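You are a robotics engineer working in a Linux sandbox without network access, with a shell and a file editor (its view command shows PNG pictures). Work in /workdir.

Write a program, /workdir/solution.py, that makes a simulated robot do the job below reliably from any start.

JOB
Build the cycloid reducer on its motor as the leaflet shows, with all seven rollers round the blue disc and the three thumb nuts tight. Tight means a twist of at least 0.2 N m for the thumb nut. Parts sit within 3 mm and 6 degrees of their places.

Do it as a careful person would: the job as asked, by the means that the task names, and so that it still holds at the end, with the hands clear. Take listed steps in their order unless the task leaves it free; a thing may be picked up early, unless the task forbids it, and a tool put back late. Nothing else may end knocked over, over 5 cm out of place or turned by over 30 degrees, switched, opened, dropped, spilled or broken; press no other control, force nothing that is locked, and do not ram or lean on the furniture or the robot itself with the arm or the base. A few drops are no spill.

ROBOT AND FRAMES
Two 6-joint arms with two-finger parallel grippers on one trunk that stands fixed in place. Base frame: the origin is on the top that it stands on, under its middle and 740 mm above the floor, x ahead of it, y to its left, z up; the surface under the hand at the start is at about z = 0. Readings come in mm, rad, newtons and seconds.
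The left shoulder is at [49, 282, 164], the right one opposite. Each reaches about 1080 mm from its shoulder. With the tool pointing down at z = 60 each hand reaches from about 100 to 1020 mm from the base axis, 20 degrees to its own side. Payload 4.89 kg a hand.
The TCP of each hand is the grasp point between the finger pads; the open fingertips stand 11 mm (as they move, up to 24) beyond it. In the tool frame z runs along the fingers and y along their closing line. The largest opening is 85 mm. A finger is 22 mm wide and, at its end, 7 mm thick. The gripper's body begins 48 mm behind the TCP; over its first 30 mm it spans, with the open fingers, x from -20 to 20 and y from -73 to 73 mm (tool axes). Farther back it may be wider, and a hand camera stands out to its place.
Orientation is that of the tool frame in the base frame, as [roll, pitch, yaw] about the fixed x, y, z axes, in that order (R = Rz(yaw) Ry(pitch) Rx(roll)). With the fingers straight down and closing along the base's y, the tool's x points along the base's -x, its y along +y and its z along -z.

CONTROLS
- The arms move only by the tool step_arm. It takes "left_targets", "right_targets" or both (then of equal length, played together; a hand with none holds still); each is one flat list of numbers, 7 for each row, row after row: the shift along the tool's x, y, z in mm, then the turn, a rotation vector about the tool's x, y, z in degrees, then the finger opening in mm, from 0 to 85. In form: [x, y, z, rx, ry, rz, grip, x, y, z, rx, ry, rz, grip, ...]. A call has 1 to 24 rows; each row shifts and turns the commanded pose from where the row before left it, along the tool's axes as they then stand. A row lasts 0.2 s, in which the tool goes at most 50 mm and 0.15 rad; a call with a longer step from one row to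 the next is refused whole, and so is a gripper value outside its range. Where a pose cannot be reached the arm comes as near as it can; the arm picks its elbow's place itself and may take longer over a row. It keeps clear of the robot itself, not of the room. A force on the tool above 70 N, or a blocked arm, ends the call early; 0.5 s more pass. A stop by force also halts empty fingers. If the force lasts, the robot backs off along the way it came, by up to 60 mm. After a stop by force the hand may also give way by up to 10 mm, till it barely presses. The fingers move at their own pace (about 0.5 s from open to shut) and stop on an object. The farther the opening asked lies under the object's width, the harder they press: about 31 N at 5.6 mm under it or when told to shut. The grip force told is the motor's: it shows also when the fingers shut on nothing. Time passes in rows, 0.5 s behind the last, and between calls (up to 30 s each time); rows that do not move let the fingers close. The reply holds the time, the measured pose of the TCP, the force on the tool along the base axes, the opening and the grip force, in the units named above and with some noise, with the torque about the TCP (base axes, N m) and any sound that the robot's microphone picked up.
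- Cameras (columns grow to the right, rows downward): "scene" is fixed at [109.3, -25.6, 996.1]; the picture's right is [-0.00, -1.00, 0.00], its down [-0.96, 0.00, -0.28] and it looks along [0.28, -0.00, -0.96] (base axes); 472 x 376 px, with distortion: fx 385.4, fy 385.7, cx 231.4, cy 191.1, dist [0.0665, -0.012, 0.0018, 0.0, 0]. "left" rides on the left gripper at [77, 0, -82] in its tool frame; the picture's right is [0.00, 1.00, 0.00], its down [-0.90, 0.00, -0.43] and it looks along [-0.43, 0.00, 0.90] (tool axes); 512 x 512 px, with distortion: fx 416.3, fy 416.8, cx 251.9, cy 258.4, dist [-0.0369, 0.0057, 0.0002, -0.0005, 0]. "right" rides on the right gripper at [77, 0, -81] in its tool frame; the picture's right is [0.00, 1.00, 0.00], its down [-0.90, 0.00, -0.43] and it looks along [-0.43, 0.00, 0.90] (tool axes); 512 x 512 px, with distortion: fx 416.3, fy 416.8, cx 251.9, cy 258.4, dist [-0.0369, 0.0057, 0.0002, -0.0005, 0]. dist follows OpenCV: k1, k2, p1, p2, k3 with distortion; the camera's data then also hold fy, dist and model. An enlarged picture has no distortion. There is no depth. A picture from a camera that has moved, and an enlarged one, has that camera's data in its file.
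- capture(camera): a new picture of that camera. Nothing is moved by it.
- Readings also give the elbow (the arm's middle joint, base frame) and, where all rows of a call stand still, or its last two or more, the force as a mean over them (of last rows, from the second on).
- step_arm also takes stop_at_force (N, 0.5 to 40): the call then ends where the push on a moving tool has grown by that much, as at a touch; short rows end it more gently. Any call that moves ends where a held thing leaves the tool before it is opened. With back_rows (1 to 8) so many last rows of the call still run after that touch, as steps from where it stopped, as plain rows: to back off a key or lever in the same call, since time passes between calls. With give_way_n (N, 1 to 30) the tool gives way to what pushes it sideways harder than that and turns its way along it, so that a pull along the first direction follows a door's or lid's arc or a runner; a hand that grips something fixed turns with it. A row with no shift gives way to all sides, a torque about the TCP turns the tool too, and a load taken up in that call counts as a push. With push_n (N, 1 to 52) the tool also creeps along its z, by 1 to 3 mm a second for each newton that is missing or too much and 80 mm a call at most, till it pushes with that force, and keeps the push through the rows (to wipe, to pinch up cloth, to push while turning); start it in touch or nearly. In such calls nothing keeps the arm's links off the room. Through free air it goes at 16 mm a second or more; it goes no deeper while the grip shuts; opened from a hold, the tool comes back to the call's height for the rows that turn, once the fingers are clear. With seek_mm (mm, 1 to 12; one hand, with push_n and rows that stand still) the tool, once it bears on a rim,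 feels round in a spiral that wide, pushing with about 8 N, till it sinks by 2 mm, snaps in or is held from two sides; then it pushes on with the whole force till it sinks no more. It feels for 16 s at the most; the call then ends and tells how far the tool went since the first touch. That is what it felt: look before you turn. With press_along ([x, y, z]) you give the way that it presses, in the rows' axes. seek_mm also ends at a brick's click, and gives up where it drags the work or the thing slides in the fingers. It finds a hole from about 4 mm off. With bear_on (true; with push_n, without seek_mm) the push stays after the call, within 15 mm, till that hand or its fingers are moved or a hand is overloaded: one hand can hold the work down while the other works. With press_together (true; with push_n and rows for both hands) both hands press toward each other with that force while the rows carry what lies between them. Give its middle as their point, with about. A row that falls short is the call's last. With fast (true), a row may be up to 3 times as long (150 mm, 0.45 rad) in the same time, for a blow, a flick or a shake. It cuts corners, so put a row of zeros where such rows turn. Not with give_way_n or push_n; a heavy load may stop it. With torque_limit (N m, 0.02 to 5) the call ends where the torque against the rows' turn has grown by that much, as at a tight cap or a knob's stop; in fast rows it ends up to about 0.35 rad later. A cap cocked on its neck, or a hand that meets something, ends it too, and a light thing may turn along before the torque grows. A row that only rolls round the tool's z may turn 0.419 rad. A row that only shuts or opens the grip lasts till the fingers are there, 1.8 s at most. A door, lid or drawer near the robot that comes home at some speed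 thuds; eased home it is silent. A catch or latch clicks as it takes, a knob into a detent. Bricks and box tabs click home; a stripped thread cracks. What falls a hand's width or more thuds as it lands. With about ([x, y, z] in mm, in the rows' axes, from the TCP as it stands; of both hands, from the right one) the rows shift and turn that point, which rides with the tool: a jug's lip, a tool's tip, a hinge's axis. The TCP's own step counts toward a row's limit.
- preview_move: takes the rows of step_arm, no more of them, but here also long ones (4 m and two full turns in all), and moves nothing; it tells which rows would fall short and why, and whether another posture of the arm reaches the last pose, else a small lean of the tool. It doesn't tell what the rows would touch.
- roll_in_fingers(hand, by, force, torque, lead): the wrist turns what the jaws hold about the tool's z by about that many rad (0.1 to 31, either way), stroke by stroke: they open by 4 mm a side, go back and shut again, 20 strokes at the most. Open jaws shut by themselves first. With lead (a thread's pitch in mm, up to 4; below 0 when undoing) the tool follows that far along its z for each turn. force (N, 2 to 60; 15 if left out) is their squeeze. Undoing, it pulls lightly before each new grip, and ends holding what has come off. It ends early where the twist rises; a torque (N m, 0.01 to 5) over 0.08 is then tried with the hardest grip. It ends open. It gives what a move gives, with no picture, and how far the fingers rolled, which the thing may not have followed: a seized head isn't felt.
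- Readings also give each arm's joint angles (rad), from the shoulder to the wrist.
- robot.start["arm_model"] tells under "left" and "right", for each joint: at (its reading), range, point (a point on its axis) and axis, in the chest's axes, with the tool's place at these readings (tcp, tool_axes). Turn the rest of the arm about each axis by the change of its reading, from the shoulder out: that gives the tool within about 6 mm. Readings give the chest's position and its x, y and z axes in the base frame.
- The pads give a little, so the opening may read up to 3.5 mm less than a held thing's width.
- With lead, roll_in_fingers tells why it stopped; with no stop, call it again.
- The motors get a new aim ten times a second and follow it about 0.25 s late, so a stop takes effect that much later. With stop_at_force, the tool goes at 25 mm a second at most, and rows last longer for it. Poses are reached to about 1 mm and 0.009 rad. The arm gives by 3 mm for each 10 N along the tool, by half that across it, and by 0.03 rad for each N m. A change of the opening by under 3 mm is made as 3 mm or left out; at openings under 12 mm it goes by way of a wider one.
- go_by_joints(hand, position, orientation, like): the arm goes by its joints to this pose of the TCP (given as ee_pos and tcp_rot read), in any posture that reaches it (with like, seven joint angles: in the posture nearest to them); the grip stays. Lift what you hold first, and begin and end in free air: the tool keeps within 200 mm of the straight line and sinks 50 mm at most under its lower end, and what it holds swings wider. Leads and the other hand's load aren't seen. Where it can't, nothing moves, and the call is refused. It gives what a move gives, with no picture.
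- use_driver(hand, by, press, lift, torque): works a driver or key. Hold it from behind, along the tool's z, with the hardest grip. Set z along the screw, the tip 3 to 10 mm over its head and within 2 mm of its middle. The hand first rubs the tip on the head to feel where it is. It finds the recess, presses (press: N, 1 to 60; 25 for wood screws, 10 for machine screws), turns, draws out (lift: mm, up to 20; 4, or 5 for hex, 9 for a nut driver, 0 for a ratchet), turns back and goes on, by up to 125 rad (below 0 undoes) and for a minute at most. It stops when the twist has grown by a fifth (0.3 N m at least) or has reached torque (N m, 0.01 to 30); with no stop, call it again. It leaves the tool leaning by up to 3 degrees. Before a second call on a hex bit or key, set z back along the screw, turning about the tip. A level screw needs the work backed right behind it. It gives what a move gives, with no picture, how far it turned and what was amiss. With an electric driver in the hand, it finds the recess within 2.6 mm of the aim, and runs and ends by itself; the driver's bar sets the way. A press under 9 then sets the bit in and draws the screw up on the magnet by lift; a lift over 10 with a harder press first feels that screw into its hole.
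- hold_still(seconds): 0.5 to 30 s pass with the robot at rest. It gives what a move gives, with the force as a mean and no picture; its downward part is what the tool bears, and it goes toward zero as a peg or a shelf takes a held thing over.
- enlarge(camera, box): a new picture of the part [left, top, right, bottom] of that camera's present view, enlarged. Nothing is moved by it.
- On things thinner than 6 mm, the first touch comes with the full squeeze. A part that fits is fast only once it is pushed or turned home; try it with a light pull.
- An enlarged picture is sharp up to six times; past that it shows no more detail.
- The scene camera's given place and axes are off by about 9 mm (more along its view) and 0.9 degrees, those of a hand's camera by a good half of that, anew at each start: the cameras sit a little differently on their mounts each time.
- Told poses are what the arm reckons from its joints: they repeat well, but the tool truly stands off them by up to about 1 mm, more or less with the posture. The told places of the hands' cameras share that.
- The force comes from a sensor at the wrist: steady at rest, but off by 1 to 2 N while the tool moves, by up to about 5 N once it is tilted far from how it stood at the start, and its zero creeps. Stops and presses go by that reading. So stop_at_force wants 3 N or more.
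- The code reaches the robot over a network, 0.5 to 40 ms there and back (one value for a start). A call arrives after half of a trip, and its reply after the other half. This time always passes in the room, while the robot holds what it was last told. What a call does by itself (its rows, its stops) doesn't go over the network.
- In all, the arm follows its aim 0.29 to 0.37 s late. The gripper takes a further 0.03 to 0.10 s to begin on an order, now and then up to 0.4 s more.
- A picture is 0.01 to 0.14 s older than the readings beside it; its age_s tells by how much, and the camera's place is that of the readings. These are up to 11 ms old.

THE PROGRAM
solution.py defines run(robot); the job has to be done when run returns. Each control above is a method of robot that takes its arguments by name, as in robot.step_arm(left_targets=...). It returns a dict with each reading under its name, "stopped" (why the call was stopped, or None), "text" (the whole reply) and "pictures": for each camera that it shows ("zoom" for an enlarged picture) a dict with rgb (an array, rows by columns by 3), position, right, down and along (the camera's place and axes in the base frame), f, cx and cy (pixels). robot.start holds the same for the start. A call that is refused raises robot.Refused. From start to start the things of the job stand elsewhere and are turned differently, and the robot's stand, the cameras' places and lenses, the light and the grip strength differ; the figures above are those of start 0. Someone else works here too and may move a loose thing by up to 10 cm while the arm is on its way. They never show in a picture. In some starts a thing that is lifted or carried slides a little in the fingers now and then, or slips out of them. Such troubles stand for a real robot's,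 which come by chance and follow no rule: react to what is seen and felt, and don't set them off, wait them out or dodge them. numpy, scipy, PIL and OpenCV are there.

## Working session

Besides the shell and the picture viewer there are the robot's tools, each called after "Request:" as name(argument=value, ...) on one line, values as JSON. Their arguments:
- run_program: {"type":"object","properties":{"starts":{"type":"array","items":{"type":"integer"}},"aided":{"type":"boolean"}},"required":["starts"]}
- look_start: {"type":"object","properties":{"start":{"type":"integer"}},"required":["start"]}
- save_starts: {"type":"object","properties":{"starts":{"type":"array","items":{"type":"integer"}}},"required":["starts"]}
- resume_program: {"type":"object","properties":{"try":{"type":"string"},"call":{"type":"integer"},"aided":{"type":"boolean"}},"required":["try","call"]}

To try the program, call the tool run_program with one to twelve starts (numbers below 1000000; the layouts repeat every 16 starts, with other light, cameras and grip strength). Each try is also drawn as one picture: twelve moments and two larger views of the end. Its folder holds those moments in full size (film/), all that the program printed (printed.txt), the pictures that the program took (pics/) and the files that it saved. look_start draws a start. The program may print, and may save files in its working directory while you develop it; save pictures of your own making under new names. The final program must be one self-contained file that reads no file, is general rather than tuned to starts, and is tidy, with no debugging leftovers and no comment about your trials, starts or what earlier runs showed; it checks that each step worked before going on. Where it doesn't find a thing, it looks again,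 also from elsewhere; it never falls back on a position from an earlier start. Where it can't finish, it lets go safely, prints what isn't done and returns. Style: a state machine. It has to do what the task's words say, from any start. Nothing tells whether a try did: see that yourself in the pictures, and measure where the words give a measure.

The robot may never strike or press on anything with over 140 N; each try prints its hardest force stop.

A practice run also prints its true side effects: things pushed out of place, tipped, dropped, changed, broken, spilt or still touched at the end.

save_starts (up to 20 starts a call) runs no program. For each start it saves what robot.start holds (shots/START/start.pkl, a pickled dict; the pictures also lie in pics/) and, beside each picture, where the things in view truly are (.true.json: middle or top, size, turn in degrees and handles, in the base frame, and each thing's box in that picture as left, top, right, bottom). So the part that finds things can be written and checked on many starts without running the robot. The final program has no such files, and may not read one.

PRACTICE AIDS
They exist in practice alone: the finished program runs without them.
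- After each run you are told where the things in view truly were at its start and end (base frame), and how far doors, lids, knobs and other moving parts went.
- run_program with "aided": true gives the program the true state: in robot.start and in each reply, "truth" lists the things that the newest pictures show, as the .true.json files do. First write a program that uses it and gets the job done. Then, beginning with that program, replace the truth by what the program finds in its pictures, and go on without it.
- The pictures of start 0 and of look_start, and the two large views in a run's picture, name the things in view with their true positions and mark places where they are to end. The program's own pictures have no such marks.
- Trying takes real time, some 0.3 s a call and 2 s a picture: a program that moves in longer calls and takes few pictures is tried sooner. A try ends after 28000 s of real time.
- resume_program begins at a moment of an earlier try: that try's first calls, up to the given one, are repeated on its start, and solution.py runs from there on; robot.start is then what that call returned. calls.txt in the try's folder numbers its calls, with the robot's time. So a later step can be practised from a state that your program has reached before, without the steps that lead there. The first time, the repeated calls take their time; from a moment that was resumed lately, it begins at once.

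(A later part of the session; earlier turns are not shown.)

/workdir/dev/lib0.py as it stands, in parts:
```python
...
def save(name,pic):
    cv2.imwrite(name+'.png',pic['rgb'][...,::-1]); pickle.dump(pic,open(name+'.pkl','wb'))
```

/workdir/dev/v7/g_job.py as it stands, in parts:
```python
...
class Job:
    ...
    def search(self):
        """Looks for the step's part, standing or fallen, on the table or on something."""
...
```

```bash
cd /workdir; python3 - <<'E'
import glob,re
from PIL import Image,ImageDraw
W=320
im=Image.new('RGB',(W*5,W*2))
for k,r in enumerate(range(200,210)):
    fs=sorted(glob.glob(f'runs/033_start{r}/pics/*_zoom.png'),key=lambda f:int(re.search(r'(\d+)_zoom',f)[1]))
    p=Image.open(fs[-2]).convert('RGB').resize((W,W)); ImageDraw.Draw(p).text((4,4),f'{r} {fs[-2].split("/")[-1]}',fill=(255,0,0))
    im.paste(p,(k%5*W,k//5*W))
im.save('dev/end033.png')
E
ls runs/033_start205/pics | grep png | tr '\n' ' '
```

```text
000_left.png 000_right.png 000_scene.png 007_zoom.png 008_zoom.png 009_zoom.png 010_zoom.png 011_zoom.png 014_zoom.png 015_zoom.png 016_zoom.png 017_zoom.png 018_zoom.png 020_zoom.png 021_zoom.png 022_zoom.png 023_zoom.png 024_zoom.png 027_zoom.png 029_zoom.png 032_zoom.png 036_zoom.png 039_zoom.png 040_zoom.png 050_zoom.png 051_zoom.png 052_zoom.png 053_zoom.png 054_zoom.png 057_zoom.png 058_zoom.png 059_zoom.png 060_zoom.png 061_zoom.png 063_zoom.png 064_zoom.png 065_zoom.png 066_zoom.png 067_zoom.png 070_zoom.png 072_zoom.png 075_zoom.png 079_zoom.png 082_zoom.png 083_zoom.png 090_zoom.png 098_zoom.png 103_zoom.png 108_zoom.png 116_zoom.png 117_zoom.png 122_zoom.png 127_zoom.png 131_zoom.png 143_zoom.png 144_zoom.png 149_zoom.png 154_zoom.png 158_zoom.png 169_zoom.png 170_zoom.png 176_zoom.png 180_zoom.png 185_zoom.png 192_zoom.png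 193_zoom.png 199_zoom.png 203_zoom.png 208_zoom.png 215_zoom.png 216_zoom.png 222_zoom.png 226_zoom.png 230_zoom.png 238_zoom.png 239_zoom.png 244_zoom.png 249_zoom.png 253_zoom.png 260_zoom.png 261_zoom.png 274_zoom.png 278_zoom.png 282_zoom.png 290_zoom.png 291_zoom.png 296_zoom.png 300_zoom.png 304_zoom.png 312_zoom.png 313_zoom.png 317_zoom.png 321_zoom.png 332_zoom.png 337_zoom.png 341_zoom.png 346_zoom.png 353_zoom.png 354_zoom.png 359_zoom.png 363_zoom.png 368_zoom.png 375_zoom.png 376_zoom.png 381_zoom.png 386_zoom.png 390_zoom.png 397_zoom.png 402_zoom.png 407_zoom.png 411_zoom.png 418_zoom.png 419_zoom.png 420_zoom.png 425_zoom.png 430_zoom.png 438_zoom.png 439_zoom.png 440_zoom.png 441_zoom.png 442_zoom.png 445_zoom.png 449_zoom.png 454_zoom.png 458_zoom.png 462_zoom.png 477_zoom.png 478_zoom.png 479_zoom.png 484_zoom.png 488_zoom.png 492_zoom.png 507_zoom.png 508_zoom.png 509_zoom.png 514_zoom.png 518_zoom.png 529_zoom.png 530_zoom.png 533_zoom.png 534_zoom.png 535_zoom.png 536_zoom.png 537_zoom.png 541_zoom.png 544_zoom.png 548_zoom.png 552_zoom.png 562_zoom.png 563_zoom.png 566_zoom.png 567_zoom.png 568_zoom.png 569_zoom.png 570_zoom.png 573_zoom.png 576_zoom.png 581_zoom.png 585_zoom.png 595_zoom.png 596_zoom.png 599_zoom.png 600_zoom.png 601_zoom.png 602_zoom.png 603_zoom.png 606_zoom.png 609_zoom.png 616_zoom.png 620_zoom.png 624_zoom.png 644_zoom.png 645_zoom.png 
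```

View /workdir/dev/end033.png

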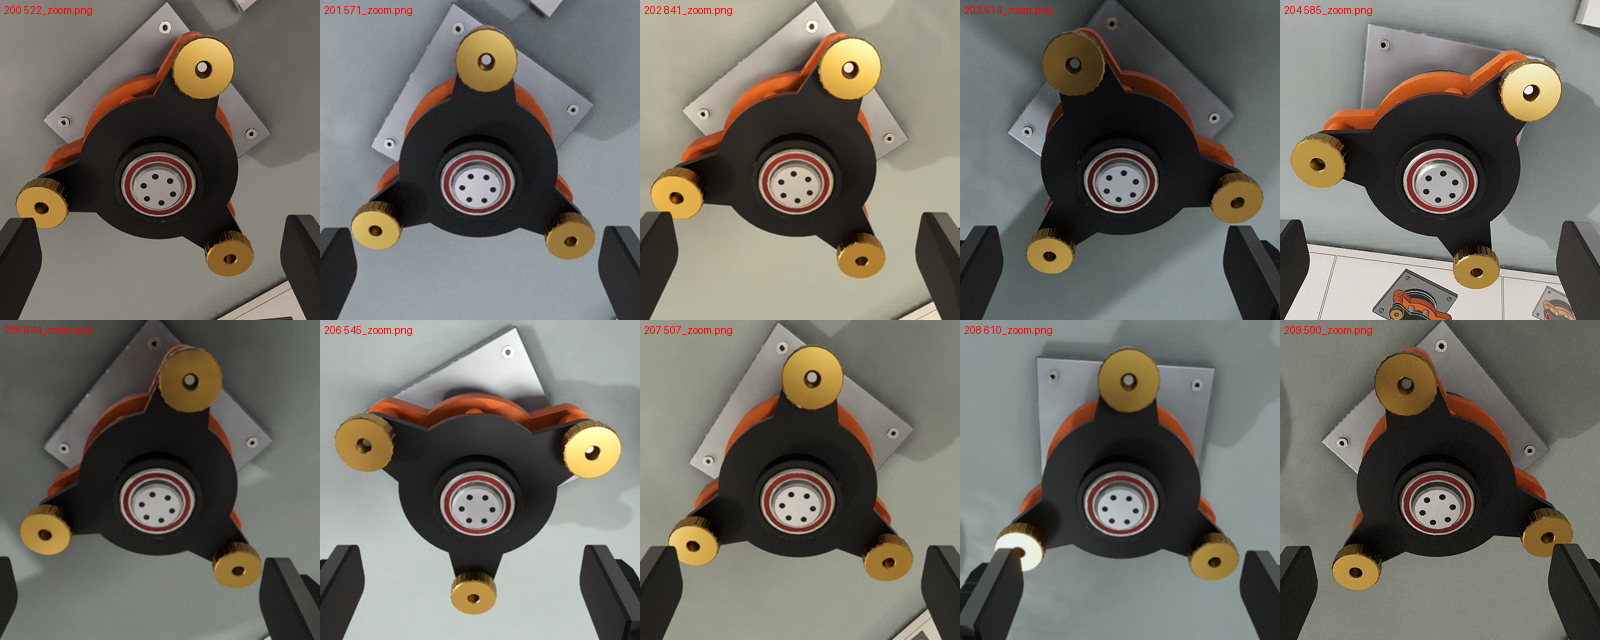

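```bash
cd /workdir; python3 - <<'E'
import glob,re,numpy as np
from PIL import Image,ImageDraw
W=380
im=Image.new('RGB',(W*5,W*2))
for k,r in enumerate(range(200,210)):
    fs={int(re.search(r'(\d+)_zoom',f)[1]):f for f in glob.glob(f'runs/033_start{r}/pics/*_zoom.png')}
    c=[]
    for n in sorted(fs):
        if n+1 in fs and n-1 not in fs:
            a=np.asarray(Image.open(fs[n]).convert('RGB').resize((128,128))).astype(int)[35:100,35:100]
            b=((a[...,2]>a[...,0]+50)&(a[...,2]>a[...,1]+25)).mean(); o=((a[...,0]>a[...,2]+70)&(a[...,0]>a[...,1]+40)).mean()
            if b>0.05 and o>0.05: c.append((n,round(b,2)))
    top=np.median([b for _,b in c]); n=[n for n,b in c if b>0.7*top][-1]; print(r,c,n)
    p=Image.open(fs[n]).convert('RGB'); w=p.size[0]; p=p.crop((w*.17,w*.2,w*.83,w*.86)).resize((W,W)); ImageDraw.Draw(p).text((4,4),f'{r} {n}',fill=(255,0,0))
    im.paste(p,(k%5*W,k//5*W))
im.save('dev/rollers033.png')
E
```

```text
200 [(182, np.float64(0.11)), (205, np.float64(0.11)), (229, np.float64(0.1)), (251, np.float64(0.11)), (274, np.float64(0.1)), (296, np.float64(0.11)), (318, np.float64(0.1)), (361, np.float64(0.09))] 361
201 [(220, np.float64(0.16)), (242, np.float64(0.15)), (265, np.float64(0.16)), (287, np.float64(0.14)), (310, np.float64(0.15)), (332, np.float64(0.14)), (354, np.float64(0.16)), (376, np.float64(0.15))] 376
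202 [(329, np.float64(0.12)), (352, np.float64(0.1)), (374, np.float64(0.09)), (396, np.float64(0.1)), (418, np.float64(0.09)), (597, np.float64(0.1)), (620, np.float64(0.08)), (663, np.float64(0.08))] 663
203 [(178, np.float64(0.15)), (201, np.float64(0.15)), (224, np.float64(0.15)), (247, np.float64(0.14)), (270, np.float64(0.14)), (292, np.float64(0.13)), (321, np.float64(0.11)), (343, np.float64(0.1))] 343
204 [(230, np.float64(0.15)), (253, np.float64(0.15)), (275, np.float64(0.15)), (298, np.float64(0.15)), (320, np.float64(0.15)), (346, np.float64(0.15)), (368, np.float64(0.15)), (390, np.float64(0.14))] 390
205 [(169, np.float64(0.14)), (192, np.float64(0.14)), (215, np.float64(0.14)), (238, np.float64(0.13)), (260, np.float64(0.14)), (290, np.float64(0.13)), (312, np.float64(0.12)), (353, np.float64(0.12))] 353
206 [(185, np.float64(0.13)), (208, np.float64(0.13)), (231, np.float64(0.14)), (253, np.float64(0.14)), (276, np.float64(0.13)), (298, np.float64(0.13)), (320, np.float64(0.12)), (343, np.float64(0.13))] 343
207 [(179, np.float64(0.14)), (202, np.float64(0.14)), (225, np.float64(0.13)), (248, np.float64(0.14)), (270, np.float64(0.13)), (293, np.float64(0.13)), (315, np.float64(0.14)), (337, np.float64(0.13))] 337
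208 [(234, np.float64(0.15)), (258, np.float64(0.15)), (304, np.float64(0.14)), (327, np.float64(0.15)), (353, np.float64(0.14)), (376, np.float64(0.14)), (399, np.float64(0.14)), (441, np.float64(0.14))] 441
209 [(186, np.float64(0.13)), (209, np.float64(0.14)), (232, np.float64(0.14)), (255, np.float64(0.12)), (277, np.float64(0.13)), (299, np.float64(0.12)), (322, np.float64(0.13)), (345, np.float64(0.12))] 345
```

View /workdir/dev/rollers033.png

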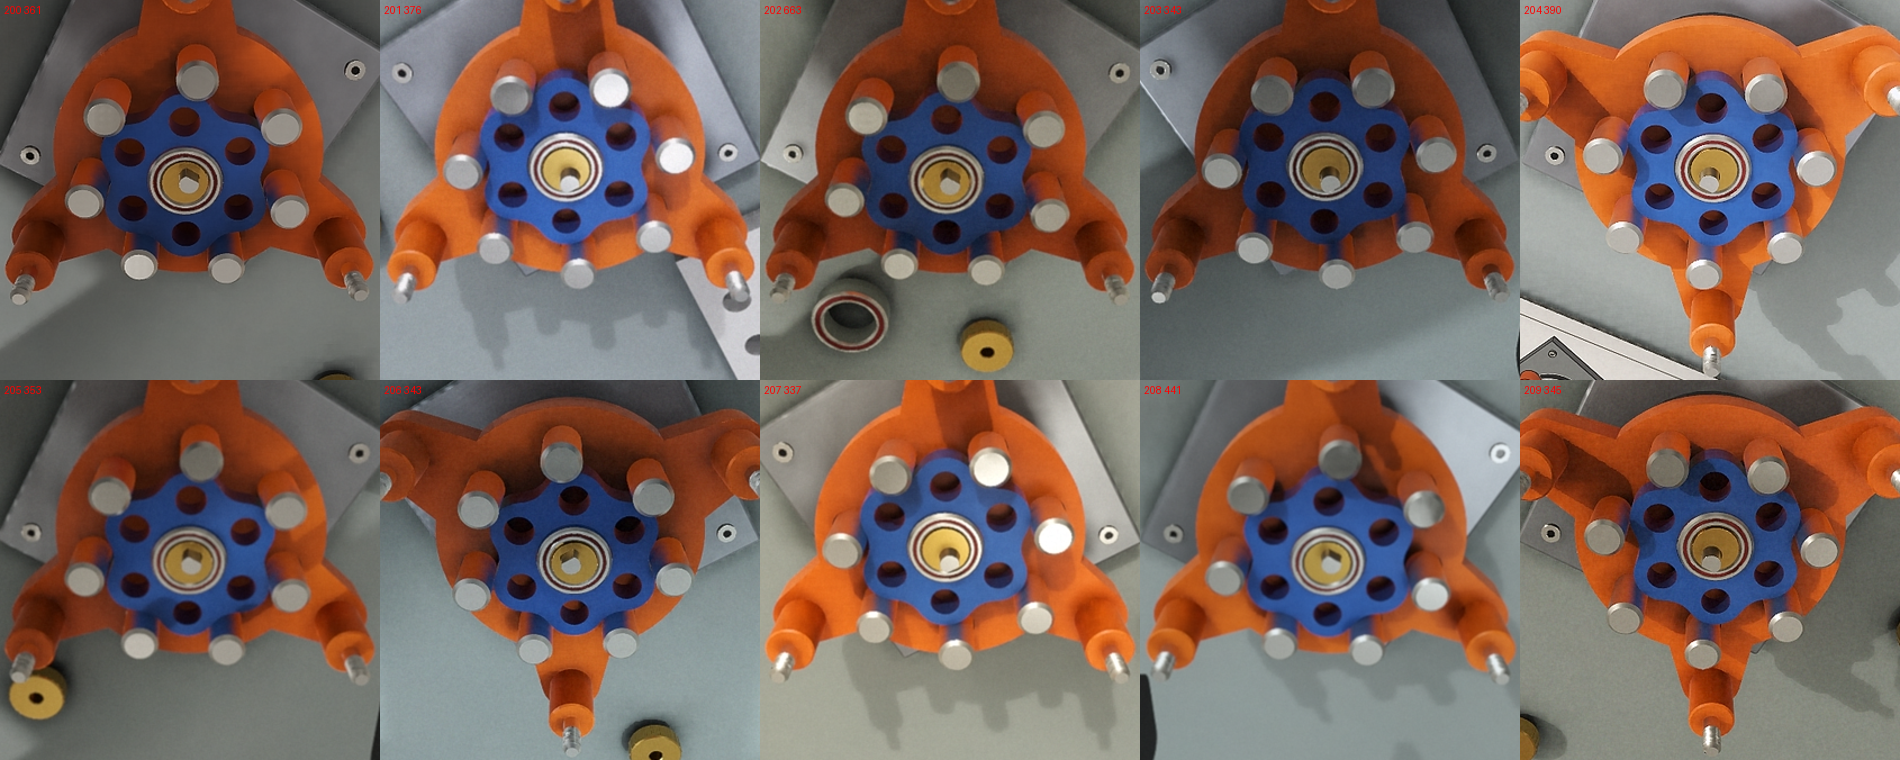

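```bash
cd /workdir; cmp solution.py runs/033_start209/solution.py && echo identical; grep -n -i -E "open\(|pickle|truth|debug|trial|np\.load|imread|imwrite|start [0-9]|TODO" solution.py; grep -n "print(" solution.py; grep -c "" solution.py; cat runs/033_start20*/printed.txt | sort | uniq -c
```

```text
identical
1014:                print(f"{state.__name__}: {trouble}")
1019:        print("Not done: " + ", ".join(left) if left else "The reducer is built.")
1526
     10 The reducer is built.
      1 align: the eccentric cam has slid in the fingers
      1 align: the roller has slid in the fingers
      1 approach: the cam bearing is not where it was
      1 approach: the eccentric cam is not where it was
      1 carry: stopped in row 11 (left hand): the held thing left the tool; the commanded pose is now the measured one
      1 carry: stopped in row 6 (right hand): the held thing left the tool; the commanded pose is now the measured one
      1 carry: stopped in row 7 (left hand): the held thing left the tool; the commanded pose is now the measured one
```

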